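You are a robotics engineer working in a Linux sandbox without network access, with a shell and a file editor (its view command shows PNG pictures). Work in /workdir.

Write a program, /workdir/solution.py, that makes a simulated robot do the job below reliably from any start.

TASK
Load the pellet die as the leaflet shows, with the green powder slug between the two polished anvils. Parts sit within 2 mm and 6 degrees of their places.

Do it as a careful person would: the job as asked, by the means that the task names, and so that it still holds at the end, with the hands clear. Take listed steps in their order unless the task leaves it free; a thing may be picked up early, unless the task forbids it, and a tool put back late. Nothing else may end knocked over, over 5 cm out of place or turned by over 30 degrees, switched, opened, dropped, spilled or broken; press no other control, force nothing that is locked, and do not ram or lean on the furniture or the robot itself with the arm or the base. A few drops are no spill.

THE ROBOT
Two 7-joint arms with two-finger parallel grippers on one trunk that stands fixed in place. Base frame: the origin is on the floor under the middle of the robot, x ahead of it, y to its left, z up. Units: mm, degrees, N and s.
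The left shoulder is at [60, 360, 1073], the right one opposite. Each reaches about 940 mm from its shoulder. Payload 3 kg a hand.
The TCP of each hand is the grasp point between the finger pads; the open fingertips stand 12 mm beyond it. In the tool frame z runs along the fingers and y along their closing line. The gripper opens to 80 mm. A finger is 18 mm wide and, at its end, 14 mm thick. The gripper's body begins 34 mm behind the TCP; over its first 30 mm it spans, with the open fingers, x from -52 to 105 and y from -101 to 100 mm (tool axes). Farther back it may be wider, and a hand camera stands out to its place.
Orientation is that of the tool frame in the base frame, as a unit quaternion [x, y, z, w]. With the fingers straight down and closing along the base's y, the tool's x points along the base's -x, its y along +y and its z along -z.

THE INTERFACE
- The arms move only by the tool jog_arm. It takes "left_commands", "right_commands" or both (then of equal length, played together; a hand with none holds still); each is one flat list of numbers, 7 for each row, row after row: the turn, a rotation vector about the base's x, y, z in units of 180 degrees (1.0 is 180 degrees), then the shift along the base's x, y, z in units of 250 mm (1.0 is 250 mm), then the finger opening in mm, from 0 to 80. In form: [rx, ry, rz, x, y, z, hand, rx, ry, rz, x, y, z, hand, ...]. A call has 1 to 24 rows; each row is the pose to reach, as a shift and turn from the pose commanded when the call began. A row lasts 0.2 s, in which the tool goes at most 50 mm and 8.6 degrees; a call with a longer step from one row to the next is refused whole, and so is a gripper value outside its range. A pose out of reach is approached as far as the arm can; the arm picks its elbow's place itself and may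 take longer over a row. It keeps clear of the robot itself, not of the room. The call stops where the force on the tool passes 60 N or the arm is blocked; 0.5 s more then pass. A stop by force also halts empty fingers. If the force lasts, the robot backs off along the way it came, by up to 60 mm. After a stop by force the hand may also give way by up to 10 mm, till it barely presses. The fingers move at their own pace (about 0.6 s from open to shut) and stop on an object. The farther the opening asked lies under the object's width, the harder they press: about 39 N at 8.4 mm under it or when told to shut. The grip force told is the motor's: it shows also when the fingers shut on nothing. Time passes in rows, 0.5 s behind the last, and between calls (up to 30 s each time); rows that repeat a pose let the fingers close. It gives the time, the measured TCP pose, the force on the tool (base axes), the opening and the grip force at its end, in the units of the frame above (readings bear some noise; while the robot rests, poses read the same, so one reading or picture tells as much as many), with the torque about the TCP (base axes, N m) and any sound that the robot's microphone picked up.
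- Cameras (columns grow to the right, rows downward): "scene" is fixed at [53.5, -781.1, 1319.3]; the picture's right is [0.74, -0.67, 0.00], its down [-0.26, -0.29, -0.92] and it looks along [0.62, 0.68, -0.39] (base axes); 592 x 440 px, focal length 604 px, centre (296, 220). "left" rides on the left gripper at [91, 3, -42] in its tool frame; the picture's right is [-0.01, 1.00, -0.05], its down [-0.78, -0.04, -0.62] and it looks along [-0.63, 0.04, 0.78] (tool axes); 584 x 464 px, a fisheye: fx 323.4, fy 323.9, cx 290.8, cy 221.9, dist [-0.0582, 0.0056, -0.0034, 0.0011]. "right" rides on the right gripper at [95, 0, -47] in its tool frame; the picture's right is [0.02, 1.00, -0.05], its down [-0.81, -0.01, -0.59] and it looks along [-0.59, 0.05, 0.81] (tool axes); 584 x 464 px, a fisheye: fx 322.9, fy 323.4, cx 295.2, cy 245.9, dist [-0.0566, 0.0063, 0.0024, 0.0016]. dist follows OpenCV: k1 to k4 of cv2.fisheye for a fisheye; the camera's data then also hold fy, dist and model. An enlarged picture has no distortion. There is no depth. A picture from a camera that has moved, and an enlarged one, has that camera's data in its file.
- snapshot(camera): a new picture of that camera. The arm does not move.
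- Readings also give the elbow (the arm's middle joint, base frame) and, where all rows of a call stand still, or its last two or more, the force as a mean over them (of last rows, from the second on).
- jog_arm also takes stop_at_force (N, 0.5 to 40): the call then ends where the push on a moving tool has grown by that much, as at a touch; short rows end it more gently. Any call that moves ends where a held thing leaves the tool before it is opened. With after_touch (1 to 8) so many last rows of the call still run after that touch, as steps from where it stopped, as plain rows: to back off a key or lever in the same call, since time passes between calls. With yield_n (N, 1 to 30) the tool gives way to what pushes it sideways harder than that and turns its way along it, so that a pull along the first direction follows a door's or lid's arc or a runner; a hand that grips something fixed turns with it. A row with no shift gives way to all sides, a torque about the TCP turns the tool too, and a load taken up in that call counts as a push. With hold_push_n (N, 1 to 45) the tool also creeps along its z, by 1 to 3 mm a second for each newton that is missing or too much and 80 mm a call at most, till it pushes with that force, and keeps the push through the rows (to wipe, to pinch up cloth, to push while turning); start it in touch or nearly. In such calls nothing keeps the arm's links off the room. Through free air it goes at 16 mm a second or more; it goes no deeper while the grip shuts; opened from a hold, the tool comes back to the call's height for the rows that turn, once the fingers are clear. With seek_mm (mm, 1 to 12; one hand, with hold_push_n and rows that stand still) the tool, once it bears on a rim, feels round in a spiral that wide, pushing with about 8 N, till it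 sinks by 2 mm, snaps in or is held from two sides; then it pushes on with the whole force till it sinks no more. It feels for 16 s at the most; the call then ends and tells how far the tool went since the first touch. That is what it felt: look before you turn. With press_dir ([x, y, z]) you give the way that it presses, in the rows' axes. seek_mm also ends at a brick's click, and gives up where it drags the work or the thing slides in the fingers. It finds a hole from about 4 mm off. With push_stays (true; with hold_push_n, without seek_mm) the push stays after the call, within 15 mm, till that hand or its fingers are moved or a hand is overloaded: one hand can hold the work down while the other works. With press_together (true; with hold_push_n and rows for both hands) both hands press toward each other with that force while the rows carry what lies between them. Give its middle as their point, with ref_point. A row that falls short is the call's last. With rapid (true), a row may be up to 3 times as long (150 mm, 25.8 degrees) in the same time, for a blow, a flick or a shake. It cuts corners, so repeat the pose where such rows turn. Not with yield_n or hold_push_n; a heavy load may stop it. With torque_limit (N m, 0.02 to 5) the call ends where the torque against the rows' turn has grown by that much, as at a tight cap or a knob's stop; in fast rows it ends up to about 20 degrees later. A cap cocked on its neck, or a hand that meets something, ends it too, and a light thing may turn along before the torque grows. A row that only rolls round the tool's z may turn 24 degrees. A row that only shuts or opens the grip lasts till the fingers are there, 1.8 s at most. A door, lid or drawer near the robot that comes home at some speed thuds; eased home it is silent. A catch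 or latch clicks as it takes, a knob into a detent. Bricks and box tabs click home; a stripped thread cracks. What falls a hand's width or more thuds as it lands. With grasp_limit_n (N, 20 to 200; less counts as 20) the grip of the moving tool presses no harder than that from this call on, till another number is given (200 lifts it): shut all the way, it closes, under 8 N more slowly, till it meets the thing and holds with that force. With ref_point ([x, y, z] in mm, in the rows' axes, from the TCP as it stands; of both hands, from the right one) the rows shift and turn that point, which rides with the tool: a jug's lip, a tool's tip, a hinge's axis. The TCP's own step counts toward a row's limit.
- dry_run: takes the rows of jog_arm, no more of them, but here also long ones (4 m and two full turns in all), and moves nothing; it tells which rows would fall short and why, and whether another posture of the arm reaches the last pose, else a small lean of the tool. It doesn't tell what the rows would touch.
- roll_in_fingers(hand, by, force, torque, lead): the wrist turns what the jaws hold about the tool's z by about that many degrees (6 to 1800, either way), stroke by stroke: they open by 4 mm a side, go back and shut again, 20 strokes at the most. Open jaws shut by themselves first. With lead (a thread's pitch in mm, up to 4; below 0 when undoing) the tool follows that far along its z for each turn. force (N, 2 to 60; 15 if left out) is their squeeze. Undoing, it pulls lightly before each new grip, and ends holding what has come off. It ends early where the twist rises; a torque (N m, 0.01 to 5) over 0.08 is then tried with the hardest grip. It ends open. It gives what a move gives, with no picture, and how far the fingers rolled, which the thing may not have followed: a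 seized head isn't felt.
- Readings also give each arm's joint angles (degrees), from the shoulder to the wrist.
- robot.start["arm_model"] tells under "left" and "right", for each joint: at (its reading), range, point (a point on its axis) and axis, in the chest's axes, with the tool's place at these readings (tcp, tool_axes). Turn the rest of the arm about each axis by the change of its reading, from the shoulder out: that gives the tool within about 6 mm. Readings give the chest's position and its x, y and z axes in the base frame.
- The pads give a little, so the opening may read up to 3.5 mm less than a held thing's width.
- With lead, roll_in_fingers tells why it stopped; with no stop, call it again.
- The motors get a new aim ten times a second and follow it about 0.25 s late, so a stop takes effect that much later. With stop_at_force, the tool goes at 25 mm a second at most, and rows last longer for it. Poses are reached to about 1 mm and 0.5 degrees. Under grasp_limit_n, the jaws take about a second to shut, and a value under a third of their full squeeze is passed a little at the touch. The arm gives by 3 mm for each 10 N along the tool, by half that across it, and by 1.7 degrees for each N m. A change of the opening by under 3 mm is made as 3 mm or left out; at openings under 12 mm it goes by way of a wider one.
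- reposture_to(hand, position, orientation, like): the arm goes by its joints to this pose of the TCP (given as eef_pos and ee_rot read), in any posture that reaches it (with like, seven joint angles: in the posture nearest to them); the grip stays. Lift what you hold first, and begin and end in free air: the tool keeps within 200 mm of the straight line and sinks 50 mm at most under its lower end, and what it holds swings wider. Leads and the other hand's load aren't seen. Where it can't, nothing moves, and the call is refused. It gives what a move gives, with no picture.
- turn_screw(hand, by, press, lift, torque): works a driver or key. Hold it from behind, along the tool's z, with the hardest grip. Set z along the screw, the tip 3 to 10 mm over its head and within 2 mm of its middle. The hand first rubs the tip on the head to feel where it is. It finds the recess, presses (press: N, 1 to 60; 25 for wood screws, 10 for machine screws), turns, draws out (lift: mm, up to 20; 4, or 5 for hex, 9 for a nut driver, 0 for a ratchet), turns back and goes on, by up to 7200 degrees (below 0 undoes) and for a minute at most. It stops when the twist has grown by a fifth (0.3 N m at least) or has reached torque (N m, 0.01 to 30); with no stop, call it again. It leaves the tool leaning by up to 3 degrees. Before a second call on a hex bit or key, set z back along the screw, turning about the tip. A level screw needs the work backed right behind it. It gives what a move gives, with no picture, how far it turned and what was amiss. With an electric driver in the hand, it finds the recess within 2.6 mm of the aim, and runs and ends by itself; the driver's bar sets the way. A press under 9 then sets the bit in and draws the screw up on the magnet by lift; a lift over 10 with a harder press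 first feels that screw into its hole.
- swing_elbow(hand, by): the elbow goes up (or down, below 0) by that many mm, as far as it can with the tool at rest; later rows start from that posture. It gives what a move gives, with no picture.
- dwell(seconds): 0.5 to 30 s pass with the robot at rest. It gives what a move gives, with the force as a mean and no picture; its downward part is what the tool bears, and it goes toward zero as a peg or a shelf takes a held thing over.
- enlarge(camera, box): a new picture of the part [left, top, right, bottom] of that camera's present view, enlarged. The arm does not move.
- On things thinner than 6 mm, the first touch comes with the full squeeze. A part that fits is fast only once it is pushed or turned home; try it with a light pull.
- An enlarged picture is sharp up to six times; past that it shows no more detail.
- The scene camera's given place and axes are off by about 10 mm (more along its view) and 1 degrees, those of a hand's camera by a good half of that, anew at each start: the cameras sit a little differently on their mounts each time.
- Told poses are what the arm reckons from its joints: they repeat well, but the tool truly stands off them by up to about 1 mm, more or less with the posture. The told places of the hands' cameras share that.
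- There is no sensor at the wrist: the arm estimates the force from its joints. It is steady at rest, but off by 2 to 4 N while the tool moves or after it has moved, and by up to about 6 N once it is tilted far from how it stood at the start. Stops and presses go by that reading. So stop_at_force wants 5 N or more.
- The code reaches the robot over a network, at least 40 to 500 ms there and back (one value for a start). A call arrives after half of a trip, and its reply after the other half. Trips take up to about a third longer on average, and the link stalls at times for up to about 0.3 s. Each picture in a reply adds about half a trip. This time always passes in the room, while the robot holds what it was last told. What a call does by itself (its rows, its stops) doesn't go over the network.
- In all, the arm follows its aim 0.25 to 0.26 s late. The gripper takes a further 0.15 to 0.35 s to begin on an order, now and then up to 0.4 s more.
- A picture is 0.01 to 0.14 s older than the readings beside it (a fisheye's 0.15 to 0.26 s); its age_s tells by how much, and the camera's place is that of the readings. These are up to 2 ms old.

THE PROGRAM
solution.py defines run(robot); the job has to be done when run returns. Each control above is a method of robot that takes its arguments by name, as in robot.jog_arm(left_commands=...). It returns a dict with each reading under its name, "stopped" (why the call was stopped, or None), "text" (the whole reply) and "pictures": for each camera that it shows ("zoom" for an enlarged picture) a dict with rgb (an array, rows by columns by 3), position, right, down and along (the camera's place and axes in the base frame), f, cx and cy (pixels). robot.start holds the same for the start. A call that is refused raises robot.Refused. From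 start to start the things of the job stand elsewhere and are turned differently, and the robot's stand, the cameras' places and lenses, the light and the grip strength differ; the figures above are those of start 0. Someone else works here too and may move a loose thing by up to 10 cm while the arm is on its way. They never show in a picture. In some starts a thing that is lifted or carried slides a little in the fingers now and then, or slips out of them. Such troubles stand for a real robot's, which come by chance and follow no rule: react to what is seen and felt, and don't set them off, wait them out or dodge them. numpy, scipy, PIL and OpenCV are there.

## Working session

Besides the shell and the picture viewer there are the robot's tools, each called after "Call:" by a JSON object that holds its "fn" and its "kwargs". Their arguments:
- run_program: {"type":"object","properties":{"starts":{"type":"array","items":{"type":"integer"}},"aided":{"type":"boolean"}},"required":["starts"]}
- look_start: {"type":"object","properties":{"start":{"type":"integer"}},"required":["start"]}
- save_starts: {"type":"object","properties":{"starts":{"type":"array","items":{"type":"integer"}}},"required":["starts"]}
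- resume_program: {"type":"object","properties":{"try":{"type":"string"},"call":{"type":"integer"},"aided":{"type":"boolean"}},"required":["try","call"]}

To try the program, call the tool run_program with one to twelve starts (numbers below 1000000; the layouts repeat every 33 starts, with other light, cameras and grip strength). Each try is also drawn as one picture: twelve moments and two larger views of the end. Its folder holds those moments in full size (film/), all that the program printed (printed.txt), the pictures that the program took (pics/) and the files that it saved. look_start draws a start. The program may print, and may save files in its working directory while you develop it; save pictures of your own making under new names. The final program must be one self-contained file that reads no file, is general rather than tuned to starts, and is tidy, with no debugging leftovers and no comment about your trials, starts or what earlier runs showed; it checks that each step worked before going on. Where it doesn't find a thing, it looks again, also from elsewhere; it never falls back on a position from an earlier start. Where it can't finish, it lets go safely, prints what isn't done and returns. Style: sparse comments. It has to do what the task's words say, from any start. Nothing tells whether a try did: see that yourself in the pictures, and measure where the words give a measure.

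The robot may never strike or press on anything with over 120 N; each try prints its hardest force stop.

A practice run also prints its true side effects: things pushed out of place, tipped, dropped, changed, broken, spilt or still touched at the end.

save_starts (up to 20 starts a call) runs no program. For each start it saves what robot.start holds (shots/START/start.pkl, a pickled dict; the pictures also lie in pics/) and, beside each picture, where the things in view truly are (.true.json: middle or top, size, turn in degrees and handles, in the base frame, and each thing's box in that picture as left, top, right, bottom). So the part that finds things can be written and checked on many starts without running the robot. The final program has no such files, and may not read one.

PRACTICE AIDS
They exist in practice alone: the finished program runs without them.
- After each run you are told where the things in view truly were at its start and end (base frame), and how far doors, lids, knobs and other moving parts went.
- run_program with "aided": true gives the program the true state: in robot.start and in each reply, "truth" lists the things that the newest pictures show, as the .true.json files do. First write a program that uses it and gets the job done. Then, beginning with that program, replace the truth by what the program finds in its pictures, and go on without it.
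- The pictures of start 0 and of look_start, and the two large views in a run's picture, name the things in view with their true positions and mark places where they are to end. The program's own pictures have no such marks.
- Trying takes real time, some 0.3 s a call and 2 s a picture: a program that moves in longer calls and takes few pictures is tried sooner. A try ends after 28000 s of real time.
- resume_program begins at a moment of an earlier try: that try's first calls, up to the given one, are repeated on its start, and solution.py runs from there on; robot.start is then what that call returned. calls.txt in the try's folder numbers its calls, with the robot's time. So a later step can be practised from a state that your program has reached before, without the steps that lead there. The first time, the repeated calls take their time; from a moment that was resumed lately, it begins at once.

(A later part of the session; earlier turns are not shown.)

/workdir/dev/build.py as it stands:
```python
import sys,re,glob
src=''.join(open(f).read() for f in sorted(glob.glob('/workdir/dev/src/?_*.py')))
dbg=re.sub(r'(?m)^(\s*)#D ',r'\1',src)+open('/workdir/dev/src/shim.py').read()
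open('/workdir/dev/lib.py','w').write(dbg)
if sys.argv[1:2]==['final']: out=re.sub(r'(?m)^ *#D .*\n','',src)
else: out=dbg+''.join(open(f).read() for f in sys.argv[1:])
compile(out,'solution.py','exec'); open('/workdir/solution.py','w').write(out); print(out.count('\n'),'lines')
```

```bash
cd /workdir && sed -n 1,330p dev/src/e_job.py
```

```text
Plan = namedtuple('Plan', 'cost arm part grip pick_yaw place_yaw spot')
DETOUR_COST = 5


def shortfall(margin, wanted):
    """A cost that grows as a margin shrinks and is endless once it is used up."""
    return np.where(margin > 0, np.clip(1 - margin / wanted, 0, 1) ** 2, np.inf)


def cheapest(plans):
    return min(plans, key=lambda plan: plan.cost, default=Plan(np.inf, *[None] * 6))


class Job:
    def __init__(self, robot):
        self.robot, self.bench = robot, Bench()
        self.arms = [Arm(robot, side) for side in ('left', 'right')]
        self.arm = None
        self.load = self.held_by = self.offset = self.source = None

    # Moving about

    def free(self, waypoints, obstacles):
        poses = path(waypoints, 12)
        if (self.arm.spare_reach(poses) < 2).any():
            return -99
        gap = self.arm.clearance(poses, self.arm.opening, obstacles).min()
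        if self.load:
            name, k = self.load.name, self.bench.scale
            middles = (poses[:, :3] + orientation(poses) @ self.offset + HEIGHT[name] * k / 2 * UP)[:, None]
            beside = apart(obstacles, middles) - RADIUS[name] * k
            level = abs(obstacles[:, 2] - middles[..., 2]) - HEIGHT[name] * k / 2 - 6 * (name in RINGS)
            gap = min(gap, (np.maximum(beside, level) - obstacles[:, 3]).min(initial=99))
        return gap

    def route(self, start, goal):
        """The lowest simple way to the goal that keeps clear of everything."""
        obstacles, best = self.bench.obstacles(self.load), (-9, None)
        wanted = min(7, *(self.free([pose], obstacles) - .5 for pose in (start, goal)))
        inward = unit((self.arm.shoulder - goal[:3]) * [1, 1, 0])
        middle = start[:3] if self.bench.board is None else self.bench.board
        vias = [goal[:3] + unit((start - goal)[:3] * [1, 1, 0]) * min(75, apart(start, goal)),
                goal[:3], start[:3], (start + goal)[:3] / 2, middle, middle + 120 * inward, self.arm.rest[:3]]
        heights = self.bench.level + np.array([0, 70, 105, 140, 190, 330])
        for via, floor, ceiling, turn in itertools.product(vias, heights, heights[[5, 4, 2]], range(3)):
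            first = max(start[2], floor)
            second = max(goal[2], min(first, ceiling))
            waypoints = [start, np.r_[start[:2], first, start[3:]],
                         np.r_[via[:2], first, (goal if turn == 0 else start)[3:]],
                         np.r_[via[:2], second, (start if turn == 1 else goal)[3:]],
                         np.r_[goal[:2], second, goal[3:]], goal]
            gap = self.free(waypoints, obstacles)
            if gap > best[0]:
                best = gap, waypoints
            if gap >= max(wanted, 0):
                break
        #D say('route', start, goal, 'gap', best[0], wanted, via, first, second, turn, np.array(self.arm.joints))
        if best[0] < -1:
            raise Setback('there is no free way for the hand')
        return best[1]

    def travel(self, goal, waypoints=None):
        for _ in range(4):
            why = self.arm.follow(path(waypoints or self.route(self.arm.pose, goal), 30 if self.load else 45))
            if not why:
                return self.arm.settle(goal)
            if not self.load or 'left the tool' not in why:
                break
            self.check_load()
            waypoints = None
        raise Setback('the hand was stopped on its way')

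    def use(self, arm):
        if arm is not self.arm:
            self.arm, = (other for other in self.arms if other is not arm)
            self.travel(self.arm.rest)
            self.arm.unwind()
            self.arm = arm
        for turn in (-40, 40, -80, 0):
            if not arm.calibrated:
                arm.calibrate()
            if arm.calibrated:
                return
            self.travel(arm.rest + [100, 0, 0, turn, 0, 0])
        raise Setback('the hand camera could not be calibrated')

    # Looking

    def stand_over(self, spot, height, turn, plumb=False):
        """Brings the camera across the board from the spot, or plumb over it, as well as the arm can."""
        arm, bench = self.arm, self.bench
        inward = unit((arm.shoulder - spot[:3]) * [1, 1, 0])
        pulls, yaws = (a.ravel() for a in np.meshgrid(np.arange(0, 330, 20), bearing(-inward) + arm.twists[::2]))
        positions = spot[:3] + pulls[:, None] * inward + (-80 if plumb else 35) * heading(yaws)
        poses = np.c_[positions[:, :2], 0 * yaws + bench.level + height, yaws, np.zeros((len(yaws), 2))]
        if self.load:
            poses[:, 4] = arm.pose[4]
        askew = abs(wrapped(yaws - bearing(bench.board_axes[:, 1]) - turn, 180))
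        cost = askew / 25 + abs(wrapped(yaws - bearing(inward))) / 120 + abs(yaws - arm.pose[3]) / 500
        cost += pulls / (8 if plumb else 50) + shortfall(arm.spare_reach(poses) - 5, 10)
        cost += 3 * shortfall(arm.clearance(poses, arm.opening, bench.obstacles()) - 5, 15)
        self.travel(poses[cost.argmin()])

    def look_at(self, spot, height=215, turn=0):
        self.stand_over(spot, height, turn)
        return self.arm.top_view()

    def look_over_board(self, turn=0):
        along = self.bench.board_axes[:, 0]
        along = along * np.sign((self.arm.pose[:3] - self.bench.board) @ along + 1e-6)
        return [self.look_at(self.bench.board + way * along, turn=turn) for way in (70, -70)]

    def beside_die(self):
        bench = self.bench
        along = bench.board_axes[:, 0]
        return bench.die[:3] + 80 * along * np.sign((bench.board - bench.die[:3]) @ along)

    def explore(self, turn):
        """Finds the board, the foot, the parts' scale and the leaflet."""
        bench = self.bench
        self.use(self.arms[0])
        arm = self.arm
        for x, y in ((560, 150), (400, 0), (600, -50), (560, 330)):
            self.travel(np.array([x, y, BENCH_GUESS + 350, 180., 0, 0]))
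            if bench.find_board([arm.top_view()]):
                break
        else:
            raise Setback('the parts board was not found')
        overview = [self.look_at(bench.board, 320, turn)]
        bench.find_board(overview)
        views = self.look_over_board(turn)
        bench.find_level(views)
        if not (bench.find_board(overview) and bench.find_foot(views + overview)):
            raise Setback('the die foot was not found')
        zooms = []
        for spot, height in ((self.beside_die(), 215), ((bench.board + bench.die[:3]) / 2, 130), (bench.board, 215)):
            views.append(self.look_at(spot, height, turn))
            zooms.append(arm.zoom(bench.die[:3] + 20 * UP, 55))
            if not len(bench.leaflet):
                bench.find_leaflet(views[-1:])
        foot = bench.shape('foot')
        die, _ = foot.fit(views, bench.die, rise=5, stretch=.03)
        die, share = foot.fit(zooms, die, rise=5, stretch=.03, reaches=(5, 4, 3, 2, 2))
        #D say('foot', die, share, foot.scale, err('foot', die, foot.scale), 'level', bench.level, k_truth())
        if share < .4:
            bench.die = None
            raise Setback('the die foot was not seen clearly')
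        bench.die, bench.scale, bench.level = die, foot.scale, die[2]
        bench.find_board(overview)
        bench.find_leaflet(views[2:] + overview)

    def survey(self, name, turn):
        """Looks where everything stands now, and farther afield if a part of this name is missing."""
        bench = self.bench
        needed = sum(step.name == name for step in STEPS[len(bench.layers) - 1:])
        self.arm.opening = 80
        views = self.look_over_board(turn)
        self.arm.unwind()
        bench.find_board(views, known_size=True)
        across = bench.board_axes[:, 1]
        for spot in (None, self.beside_die(), bench.board + 90 * across, bench.board - 90 * across):
            if spot is not None:
                views.append(self.look_at(spot, turn=turn))
            if bench.find_die(views):
                bench.find_parts(views)
                if sum(part.name == name for part in bench.parts) == needed:
                    return True
        return False

    def inspect(self, part):
        """Measures a loose part from close by."""
        shape, k = self.bench.shape(part.name), self.bench.scale
        size = np.hypot(RADIUS[part.name], HEIGHT[part.name] / 2) * k
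        view = self.arm.zoom(part.pose[:3] + HEIGHT[part.name] * k / 2 * UP, size + 16)
        if part.name in RINGS:
            pose, share = shape.locate_ring(view, part.pose, 16, 10)
        else:
            pose, share = shape.locate(view, part.pose, 8)
        #D say('inspect', part.name, pose, 'share', share, 'moved', pose[:3] - part.pose[:3], err(part.name, pose, k)); mark(view, shape, pose)
        if share < .55:
            self.bench.doubts.append(part.pose[:2])
            self.bench.parts.remove(part)
            raise Setback(f'the {part.name} is not where it was seen')
        part.pose = pose

    def footing(self, name, pose):
        """The point of a part that is aimed: its underside, or for a ring where that would be if level."""
        return pose[:3] + (attitude(pose) @ UP - UP) * HEIGHT[name] * self.bench.scale / 2 * (name in RINGS)

    def check_load(self, view=None):
        """Measures where the carried part sits in the fingers, hides it in the view and returns its tilt."""
        arm, name, k = self.arm, self.load.name, self.bench.scale
        shape, pose = self.bench.shape(name), upright(arm.from_tool(self.offset))
        if view is None:
            view = arm.zoom(pose[:3] + HEIGHT[name] * k / 2 * UP, np.hypot(RADIUS[name], HEIGHT[name] / 2) * k + 14)
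        held = arm.squeeze > 4 and arm.width > self.held_by.width - 3.5
        if name in RINGS:
            found, share = shape.locate_ring(view, pose, 8, 10)
            if not self.held_by.aside:
                held = share > .6 and np.linalg.norm(self.footing(name, found) - pose[:3]) < 4.5
        else:
            slides = grid((4, 0, 8), 2 * view.pixel_size(pose)) @ orientation(arm.pose * [0, 0, 0, 1, 0, 0]).T - 5 * UP
            found, share = shape.fit([view], pose, 1, .5)
            if share < .7:
                other = shape.fit([view], shape.search([view], pose, slides, 1.5)[0], 1, 1)
                found, share = best_fit([(found, share), other])
        #D say('load', name, 'share', share, held, 'moved', found - pose, arm.width, arm.squeeze, err(name, found, k)); mark(view, shape, found)
        if not held:
            self.bench.parts.remove(self.load)
            self.load = None
            raise Setback(f'the {name} slipped out of the fingers')
        if share > .55:
            hand = arm.measured()
            self.offset = (self.footing(name, found) - hand[:3]) @ orientation(hand)
            pose = found
        rims = [circle(RADIUS[name] * k + .5, z * k, 24) for z in (0, HEIGHT[name])]
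        view.hide(np.concatenate(rims) @ attitude(pose).T + pose[:3])
        return tilt(pose)

    # Planning

    def grips(self, step, part):
        """The large ring is taken by its wall, so that it stays round; all else across its width."""
        k = self.bench.scale
        if step.name == 'large ring':
            aside = (RADIUS[step.name] - RING_WALL / 2 - .5) * k
            return [Grip(lean, max(.3, step.tips - .6 * part.misses - abs(lean) / 6) * k, RING_WALL * k, side * aside)
                    for lean in LEANS for side in (-1, 1)]
        return [Grip(lean, step.tips * k, 2 * RADIUS[step.name] * k, 0) for lean in LEANS]

    def headroom(self, step):
        return (HEIGHT[step.name] - step.tips) * self.bench.scale + 22

    def options(self, arm, step, grip, part, place):
        """For each yaw, the cost of working on the part at this place, or at the die if there is none."""
        bench, k = self.bench, self.bench.scale
        if place is None:
            place, rises, obstacles = bench.die, np.linspace(step.release, step.hover, 3) * k, bench.obstacles(part, die=False)
        else:
            rises = np.array([0, self.headroom(step)])
            obstacles = bench.obstacles(part, die=not bench.on_die(place))
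        yaws = bearing(place[:3] - arm.shoulder) + arm.twists
        poses = grip.pose(place, yaws) + rises[:, None, None] * RISE
        cost = 2 * shortfall(arm.spare_reach(poses).min(0) - 6, 25)
        if np.isfinite(cost).any():
            obstacles = obstacles[apart(obstacles, place) < 300]
            gaps = arm.clearance(poses.reshape(-1, 6), grip.width + 10, obstacles)
            cost += 6 * shortfall(gaps.reshape(len(rises), -1).min(0), 10)
            target = place[:3] + (rises[0] + HEIGHT[step.name] * k / 2) * UP
            sight = unit(arm.camera(poses[-1])[0] - target)
            ahead = np.maximum((obstacles[:, :3] - target) @ sight.T, 0)
            aside = np.linalg.norm(obstacles[:, None, :3] - target - ahead[..., None] * sight, axis=-1)
            cost += 3 * shortfall(aside.min(0, initial=99) + .1, RADIUS[step.name] + 3)
        return yaws, cost

    def plans(self, step, part, source, spot=None):
        """Ways of carrying a part from the source to the die, or to a spot on the board."""
        for arm, grip in itertools.product(self.arms, self.grips(step, part)):
            pick_yaws, pick = self.options(arm, step, grip, part, source)
            slope = heading(pick_yaws - 90) @ downhill(source)
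            if grip.aside and tilt(source) > TIPPED - 1:
                pick += 3 * shortfall(-np.sign(grip.aside) * slope - .8, .2)
            elif not grip.aside:
                pick += tilt(source) * slope ** 2
            if not np.isfinite(pick).any():
                continue
            pick += abs(pick_yaws - arm.pose[3]) / 600
            place_yaws, place = self.options(arm, step, grip, part, spot)
            cost = pick[:, None] + place + abs(pick_yaws[:, None] - place_yaws) / 250 + .7 * (arm is not self.arm)
            cost += (grip.lean / (10 if grip.lean < 0 else 14)) ** 2 * (5 if step.name in RINGS else 1)
            i, j = np.unravel_index(cost.argmin(), cost.shape)
            yield Plan(cost[i, j], arm, part, grip, pick_yaws[i], place_yaws[j], spot)

    def plan(self, step):
        """The best way to the die; if that is poor, to a free spot from which there is a better one."""
        parts = [part for part in self.bench.parts if part.name == step.name]
        level = [part for part in parts if tilt(part.pose) < (8 if step.name == 'small ring' else TIPPED)]
        best = cheapest(plan for part in level for plan in self.plans(step, part, part.pose))
        if best.cost > DETOUR_COST:
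            for part, spot in itertools.product(parts, self.bench.free_spots(step.name)):
                first = cheapest(self.plans(step, part, part.pose, spot))
                total = DETOUR_COST + first.cost + cheapest(self.plans(step, part, spot)).cost
                best = cheapest([best, first._replace(cost=total)])
        if not np.isfinite(best.cost):
            raise Setback(f'the {step.name} is out of reach')
        #D say('PLAN', step.name, best.cost, best.arm.side, best.part.pose, 'lean', best.grip.lean, 'yaws', best.pick_yaw, best.place_yaw, best.grip.aside, best.spot)
        return best

    def choose(self, name, variants, costs):
        """Readies the arm with the cheapest of all variants and yaws, and returns the three."""
        choices = []
        for arm, variant in itertools.product(self.arms, variants):
            yaws, cost = costs(arm, variant)
            choices.append((cost.min() + .7 * (arm is not self.arm), arm, variant, yaws[cost.argmin()]))
        cost, arm, variant, yaw = min(choices, key=lambda choice: choice[0])
        #D say('TIP', name, cost, arm.side, yaw, variant)
        if not np.isfinite(cost):
            raise Setback(f'the {name} is out of reach')
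        self.use(arm)
        return arm, variant, yaw

    # Handling

    def descend(self, pose):
        self.arm.settle(np.r_[pose[:2], self.arm.pose[2] - 12, pose[3:]])
        if self.arm.move(pose, 4, rest=1, stop_at_force=9) and self.arm.pose[2] - pose[2] > 1.5:
            raise Setback('the hand met something on its way down')

    def approach(self, step, part, grip, yaw):
        """Hovers over a part, measures it and returns the pose in which to hold it."""
        seen_at = part.pose
        self.arm.opening = round(grip.width + 10)
        self.travel(grip.pose(part.pose, yaw) + self.headroom(step) * RISE)
        self.inspect(part)
        if apart(part.pose, seen_at) > 5 or tilt(part.pose - seen_at) > 8:
            raise Setback(f'the {part.name} lies otherwise than it seemed')
        return grip.pose(part.pose, yaw)

    def take(self, part, grip, hold):
        self.load, self.held_by, self.source = part, grip, hold
        hand = self.arm.measured()
        self.offset = (self.footing(part.name, part.pose) - hand[:3]) @ orientation(hand)
        self.offset[1] = -grip.aside

    def pick(self, step, plan):
        arm, part, grip = self.arm, plan.part, plan.grip
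        hold = self.approach(step, part, grip, plan.pick_yaw)
        if part.name == 'small ring':
            return self.lift_lightly(step, plan)
        self.descend(hold)
```

```bash
cd /workdir && sed -n 330,620p dev/src/e_job.py; cat dev/src/shim.py; cat dev/sum.py; python3 dev/build.py
```

```text
        self.descend(hold)
        arm.grip(WALL_OPENING if grip.aside else grip.width - 7, gently=part.name in ('slug', 'large ring'))
        #D say('gripped', arm.width, arm.squeeze, grip.width)
        if arm.squeeze < 6 or not -3.5 < arm.width - grip.width < 3:
            part.misses += 1
            raise Setback(f'the {part.name} is not between the fingers')
        self.take(part, grip, hold)
        arm.move(hold + 18 * RISE, 5, rest=1)
        self.check_load()

    def lift_lightly(self, step, plan):
        """No finger fits into the small ring and a squeeze flattens it, so it is held by a mere touch.

        The jaws move in whole millimetres; the rest is tuned by trying other diameters of the ring.
        """
        arm, part, grip = self.arm, plan.part, plan.grip
        opening = .975 * grip.width
        for attempt in range(40):
            hold = grip.pose(part.pose, plan.pick_yaw + wrapped(attempt * 9.9, 26))
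            if self.free([hold], self.bench.obstacles(part)) < 0:
                continue
            if arm.pose[2] > hold[2] + 15:
                self.descend(hold)
            arm.move(hold, rest=1)
            arm.grip(opening)
            #D say('  touch', attempt, hold[3] - plan.pick_yaw, arm.opening, arm.width, arm.squeeze)
            if .3 < arm.squeeze < 2:
                self.take(part, grip, hold)
                arm.move(hold + 8 * RISE, 1)
                #D say('  in air', arm.width, arm.squeeze)
                if arm.squeeze < 1.4:
                    return self.check_load()
                self.load = None
                arm.move(hold + RISE, 2, stop_at_force=8)
            else:
                opening += -.3 if arm.squeeze < 1 else .3 * (arm.squeeze < 20)
            arm.grip(grip.width + 8)
        raise Setback(f'the {part.name} could not be lifted')

    def rocking(self, grip, part, yaw, side):
        """Hand poses that tilt a ring about the rim of its pedestal, then slide it down that slope.

        The ring bears the grip only while it is pressed down, and slides only as that press eases.
        """
        hold = grip.pose(upright(self.footing(part.name, part.pose)), yaw)
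        pivot = part.pose[:3] + side * .38 * grip.width * orientation(hold)[:, 1]
        rolls, slides = np.r_[0:14, [13] * 3], np.r_[[0] * 14, 4, 8, 12]
        poses = hold + np.outer(rolls, [0, 0, 0, 0, 0, side])
        levers = (hold[:3] - pivot) @ orientation(hold) + np.outer(slides, [0, side, 0])
        poses[:, :3] = pivot + (orientation(poses) @ levers[..., None])[..., 0] + np.outer(slides / 5 - 1.4, UP)
        return poses

    def tip_ring(self, step, part):
        """Tips the large ring on its post, so that one side of its wall stands free."""
        bench = self.bench
        grip = Grip(0, 1.7, 2 * RADIUS[part.name] * bench.scale, 0)
        inward = unit(bench.board - part.pose[:3]) + tilt(part.pose) / 12 * downhill(part.pose)
        inward = unit(inward + (part.origin - part.pose[:3]) / 18)

        def costs(arm, side):
            yaws, cost = self.options(arm, step, grip, part, part.pose)
            ends = np.array([self.rocking(grip, part, yaw, side)[-1] for yaw in yaws])
            cost += 6 * shortfall(arm.clearance(ends, grip.width + 8, bench.obstacles(part)), 10)
            return yaws, cost + shortfall(arm.spare_reach(ends), 25) - 3 * side * heading(yaws - 90) @ inward
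        arm, side, yaw = self.choose(part.name, (-1, 1), costs)
        self.descend(self.approach(step, part, grip, yaw))
        arm.grip(grip.width - 5)
        arm.follow(self.rocking(grip, part, yaw, side))
        #D say('tipped', arm.width, arm.squeeze, arm.readings[arm.side + '_ft_force']); _S['tipped'] = [arm.squeeze, (arm.readings['stopped'] or '')[11:18]]
        arm.grip(grip.width + 8)
        arm.move(arm.pose + 16 * RISE, 5)
        part.pose, part.misses = upright(part.pose[:3] + 8 * side * heading(yaw - 90)), 0
        arm.settle(grip.pose(part.pose, yaw) + 35 * RISE)
        self.inspect(part)

    def aim(self, position, yaw):
        """The hand's pose that brings the load's underside to the position."""
        pose = np.array([0, 0, 0, yaw, self.held_by.lean, 0.])
        pose[:3] = position[:3] - orientation(pose) @ self.offset
        return pose

    def let_go(self):
        self.arm.grip(self.held_by.width + 9)
        self.load = None

    def clings(self, part):
        """Whether a ring that was let go has come along on the inner finger; it is then gripped again."""
        arm, grip = self.arm, self.held_by
        if not grip.aside:
            return False
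        pose = upright(arm.from_tool(self.offset - [0, np.sign(grip.aside) * (arm.width - grip.width) / 2, 0]))
        share = self.bench.shape(part.name).locate_ring(arm.zoom(pose, 40), pose, 4, 6)[1]
        #D say('CLINGS' if share > .55 else 'clings', share, err(part.name, pose, self.bench.scale))
        if share > .55:
            arm.grip(WALL_OPENING, gently=True)
            self.load = part
        return self.load is part

    def set_down(self, spot, yaw):
        """Puts the load down; a ring that clings is levered off by pressing with the hand leaned."""
        arm, part, grip = self.arm, self.load, self.held_by
        for lean in (0, 9, -9, 13, -13):
            rest = grip._replace(lean=grip.lean + lean).pose(upright(spot), yaw)
            if lean and self.free([rest], self.bench.obstacles(part)) < 0:
                continue
            self.travel(self.aim(spot[:3] + 24 * UP, yaw))
            self.check_load()
            rest = rest if grip.aside else self.aim(spot, yaw)
            arm.move(rest, 2, rest=1, stop_at_force=8)
            part.pose, part.misses = upright(spot), 0
            self.let_go()
            if lean:
                arm.move(arm.pose - 14 * RISE, 2, rest=2)
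                #D say('touched down', lean, arm.measured() - rest, arm.readings[arm.side + '_ft_force'])
            arm.move(self.aim(spot[:3] + 40 * UP, yaw), 10)
            if not self.clings(part):
                return
        raise Setback(f'the {part.name} sticks to a finger')

    def see_die(self, view, *covers):
        bench = self.bench
        shape = Shape([*covers, *bench.layers], bench.scale, len(covers))
        die, share = shape.locate(view, bench.die, 7)
        #D say('die', die[:3], 'share', share, 'moved', die[:3] - bench.die[:3], err('foot', die, bench.scale)); mark(view, shape, die)
        if share > .4:
            bench.die = die
        return share > .4

    def insert(self, step, plan):
        arm, bench, k, yaw = self.arm, self.bench, self.bench.scale, plan.place_yaw

        def over_die(height):
            return self.aim(bench.die[:3] + height * k * UP, yaw)
        for _ in range(5):
            self.travel(over_die(step.hover))
            before = bench.die
            top = step.hover + HEIGHT[step.name]
            view = arm.zoom(bench.die[:3] + (.4 * (step.entry - 15) + .6 * step.hover) * k * UP, (top - step.entry) / 2 + 34)
            self.check_load(view)
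            if not self.see_die(view):
                views = [arm.top_view(), self.look_at(self.beside_die(), 190)]
                if not bench.find_die(views):
                    raise Setback('the die was not found')
            if apart(bench.die, before) > 4:
                yaws, cost = self.options(arm, step, plan.grip, self.load, None)
                if not np.isfinite(cost).any():
                    raise Setback('the die has been moved out of reach')
                yaw = yaws[(cost + abs(yaws - yaw) / 100).argmin()]
                continue
            arm.settle(over_die(step.entry + (8 if step.name in RINGS else 4)))
            goal = over_die(step.release)
            why = arm.move(goal, 2.5 if step.name == 'small ring' else 1.5, rest=1, stop_at_force=10)
            #D say('lowered', why, arm.measured() - goal, arm.readings[arm.side + '_ft_force'], arm.width, arm.squeeze)
            if arm.measured()[2] - goal[2] > 1.5 and step.name not in RINGS:
                arm.follow([arm.pose] * 2, hold_push_n=8, seek_mm=2, press_dir=[0, 0, -1])
                #D say('SEEK', arm.measured() - goal, arm.readings[arm.side + '_ft_force']); print(arm.readings['text'][-700:], file=_S['f'])
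            if arm.measured()[2] - goal[2] < 2 or step.name == 'small ring':
                self.let_go()
                arm.move(np.r_[arm.pose[:2], over_die(step.hover)[2], goal[3:]], 8, rest=1)
                if self.clings(plan.part):
                    raise Setback(f'the {step.name} sticks to a finger')
                return bench.parts.remove(plan.part)
            arm.move(over_die(step.hover), 5)
        raise Setback(f'the {step.name} would not go in')

    def stroke_down(self, step, ring):
        """Frees the small ring where it has jammed on the plunger, with a finger on its high side."""
        die, k = self.bench.die, self.bench.scale

        def costs(arm, grip):
            yaws, cost = self.options(arm, step, grip, None, None)
            return yaws, cost + 6 * (heading(yaws) @ downhill(ring)) ** 2 + (grip.lean / 10) ** 2
        grips = [Grip(lean, HEIGHT[step.name] * k, 2 * RADIUS['plunger'] * k + 3.5, 0) for lean in LEANS]
        arm, grip, yaw = self.choose(step.name, grips, costs)
        arm.opening = round(grip.width)
        top, bottom = (grip.pose(die, yaw) + height * k * RISE for height in (step.hover, step.seat + 4))
        self.travel(top)
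        why = arm.move(bottom, 2.5, stop_at_force=12)
        #D say('STROKE', why, arm.measured() - bottom)
        arm.move(top, 8, opening=45)

    def seated(self, step, view):
        bench, k, layer = self.bench, self.bench.scale, (step.name, step.seat)
        if not self.see_die(view, layer):
            return False
        shape = Shape([*bench.layers, layer], k, len(bench.layers))
        pose, share = shape.locate(view, bench.die, 1, .3)
        colour = bench.colour_share(step.name, [view], bench.die[None, :3] + step.seat * k * UP)[0]
        #D say('seated', step.name, 'share', share, 'colour', colour, pose - bench.die, err(step.name, pose + np.r_[step.seat * k * UP, 0, 0], k)); mark(view, shape, pose)
        return share > (.45 if step.name == 'slug' else .6) and colour > .2 and np.linalg.norm((pose - bench.die)[:3]) < 1.6

    def confirm(self, step, turns=(None, 0, 50, -50)):
        """Whether the part is seen in its seat, from where the hand is or else from other sides."""
        bench, k = self.bench, self.bench.scale
        top = max(step.seat + HEIGHT[step.name], step.entry)
        for turn in turns:
            if turn is not None:
                self.stand_over(bench.die, top + 80, turn, plumb=step.name == 'slug')
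            elif step.name == 'slug':
                continue
            middle = bench.die[:3] + (step.seat + top) / 2 * k * UP
            view = self.arm.zoom(middle, 56)
            if self.seated(step, view):
                return True
            if step.name in RINGS:
                ring, share = bench.find_on_shaft(step, view)
                #D say('ASKEW', ring - bench.die, share, err(step.name, ring, k))
                if share > .5 and step.name == 'small ring':
                    self.stroke_down(step, ring)
                elif share > .5:
                    bench.parts.append(Part(step.name, ring))
                    break
        return False

    def recover(self):
        """Puts back what is in the hand and gets the open hand clear."""
        arm = self.arm
        if self.load:
            try:
                self.set_down(self.load.pose, self.source[3])
            except Setback:
                if self.load:
                    arm.move(np.r_[arm.pose[:2], self.bench.level + 14, arm.pose[3:]], 3, stop_at_force=8)
                    self.let_go()
        if arm.squeeze > 2:
            arm.grip(arm.width + 10)
        if arm.pose[2] < self.bench.level + 100:
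            arm.move(arm.pose + 40 * RISE, 10)

    def advance(self, step, turn):
        """Moves the step's part to the die or a stage toward it, and tells whether it is in its seat."""
        if self.bench.die is None:
            self.explore(turn)
        if not self.survey(step.name, turn):
            if self.confirm(step, (turn, turn + 50)):
                return True
            raise Setback(f'the {step.name} or the die was not found')
        for part in self.bench.parts:
            if part.name == 'large ring' and self.bench.on_post(part.pose) and (tilt(part.pose) < TIPPED or part.misses > 1):
                self.tip_ring(step, part)
                if tilt(part.pose) < TIPPED:
                    return False
        plan = self.plan(step)
        self.use(plan.arm)
        self.pick(step, plan)
        if plan.spot is not None:
            self.set_down(plan.spot, plan.place_yaw)
            return False
        self.insert(step, plan)
        return self.confirm(step)

    def complete(self, step):
        for turn in (0, 0, 0, 25, -25, 0, 45, -45) * 3:
            try:
                if self.advance(step, turn):
                    self.bench.layers.append((step.name, step.seat))
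                    return True
            except (Setback, self.robot.Refused) as trouble:
                print(f'Trying again: {trouble}.')
                #D say('SETBACK', trouble)
                self.recover()
        return False

    def run(self):
        left = [step.name for step in itertools.dropwhile(self.complete, STEPS)]
        print(f'Not put in: {", ".join(left)}.' if left else 'The die is loaded.')
        try:
            self.travel(self.arm.rest)
        except Setback as trouble:
            print(f'The hand may not be clear: {trouble}.')


def run(robot):
    #D return debug_run(robot)
    Job(robot).run()


import pickle as _pk, time as _tm, traceback as _tb
np.set_printoptions(precision=1, suppress=True, linewidth=200)
_S = dict(f=None, job=None, truth=[], views=[], n=0, seen={})
_NM = {'foot': 'die foot', 'barrel': 'die barrel', 'anvil': 'polished anvil', 'slug': 'green powder slug', 'plunger': 'long plunger', 'large ring': 'large seal ring', 'small ring': 'small seal ring'}
def _fmt(x):
    if isinstance(x, (float, np.floating)): return '%.3f' % x if abs(x) < 2 else '%.2f' % x if abs(x) < 100 else '%.1f' % x
    if isinstance(x, (list, tuple)): return '[' + ' '.join(map(_fmt, x)) + ']'
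    if isinstance(x, np.ndarray): return '[' + ' '.join('%.1f' % v for v in x.ravel()) + ']'
    return str(x)[:70]
def say(*x):
    j = _S['job']; t = max(a.readings['time_s'] for a in j.arms) if j else 0
    print('%.0f #%d' % (t, len(_S['views']) - 1), *map(_fmt, x), file=_S['f'], flush=True)
def record(arm, view):
    _S['truth'] = arm.readings.get('truth', [])
    for t in _S['truth']: _S['seen'][t['name']] = t
    view.rec = dict(jpg=cv2.imencode('.png', view.rgb)[1], clear=cv2.imencode('.png', view.clear)[1], eye=view.eye, axes=view.axes, focal=view.focal, centre=view.centre, truth=_S['truth'], pose=arm.measured(), side=arm.side, marks=[], n=len(_S['job'].bench.layers), k=_S['job'].bench.scale, fits=[])
    _S['views'].append(view.rec)
def mark(view, shape, pose):
    if hasattr(view, 'rec'):
        p = shape.outline(view, pose, 2)[0]; view.rec['marks'].append(view.project(p @ attitude(pose).T + pose[:3])); view.rec['fits'].append((shape.layers, shape.first, pose))
def err(name, pose, k):
    T = [t for t in _S['truth'] if t['name'] == _NM[name]] or [t for v in _S['views'][-3:] for t in v['truth'] if t['name'] == _NM[name]]
    if not T: return ''
    c = pose[:3] + attitude(pose) @ UP * HEIGHT[name] * k / 2
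    def cen(t): return np.array(t['centre']) + (8.6 * k * heading(t['yaw'] - 90) if name == 'foot' else 0)
    t = min(T, key=lambda t: np.linalg.norm(cen(t) - c)); return 'ERR' + _fmt(c - cen(t)) + (' tilt %d' % t['tilt'] if t['tilt'] else '') + (' yaw %d' % t['yaw'] if name in RINGS else '')
def _t(n): t = _S['seen'].get(n); return t and [t['centre'], t['yaw'], t['size'][:2], t['tilt']]
def board_truth(): return _t('die parts board')
def leaflet_truth(): return _t('die leaflet')
def k_truth(): t = _S['seen'].get('die foot'); return t and t['size'][0] / 80
def debug_run(robot):
    _S['f'] = open('out.txt', 'w')
    try:
        _S['job'] = Job(robot); (globals().get('experiment') or Job.run)(_S['job'])
    except Exception:
        _tb.print_exc(file=_S['f']); _S['f'].flush(); print(_tb.format_exc()[-400:])
    finally:
        say('cpu', _tm.process_time()); _pk.dump(_S['views'], open('views.pkl', 'wb'))
import sys,glob,re,numpy as np
for d in sorted(glob.glob('/workdir/runs/*_start*')):
    n=int(d.split('/')[-1][:3])
    if not int(sys.argv[1])<=n<=int(sys.argv[2] if len(sys.argv)>2 else 999): continue
    try: L=open(d+'/out.txt').read().splitlines()
    except OSError: L=[]
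    pr=open(d+'/printed.txt').read().strip().splitlines()
    print('==',d.split('/')[-1],L[-1] if L else '', '|', pr[-1][:70] if pr else '')
    o=''
    for l in L:
        w=l.split()
        if len(w)<3: continue
        if w[2]=='PLAN':
            m=re.search(r'PLAN (.*?) ([\d.inf]+) (l|r).* lean (\S+) .* (\S+)$',l); o+=' %s/%s%s/%.0f%s'%(m[1][:2],m[3],m[4],float(m[2]),'' if m[5]=='None' else '>')
        elif w[2]=='touch': o+='.' if float(w[-1])<15 else ':'
        elif w[2]=='in': o+='^'
        elif w[2]=='TIP': o+=' T'
        elif w[2]=='unwind': o+=' U'
        elif w[2].isupper() and w[2] not in('STOP',): o+=' [%s %s %s]'%(w[1],w[2][:5],' '.join(w[3:])[:45])
        elif w[2]=='STOP' and 'held thing' not in l: o+=' [%s STOP %s]'%(w[1],l.split('): ')[-1][:30])
        elif w[2]=='route':
            g=float(l.split('gap ')[1].split()[0])
            if g<2: o+=' [%s gap %.1f]'%(w[1],g)
        elif w[2] in('inspect','load','die','seated','foot'):
            m=re.search(r'ERR\[(.*?)\]',l); sh=re.search(r'share (\S+)',l); e=np.array(m[1].split(),float) if m else np.zeros(3)
            if (abs(e).max()>1.9 or (sh and float(sh[1])<.55)) and not (w[2]=='load' and 'ring' in l and (float(sh[1])<.35 or 'False' in l) and e[2]>4): o+=' {%s %s %s %s}'%(w[1],w[2],sh[1][:4] if sh else '',m[1] if m else '')
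        elif w[0]=='Traceback': o+=' CRASH '+L[-2]
    print('  ',o[:700])
1501 lines
```

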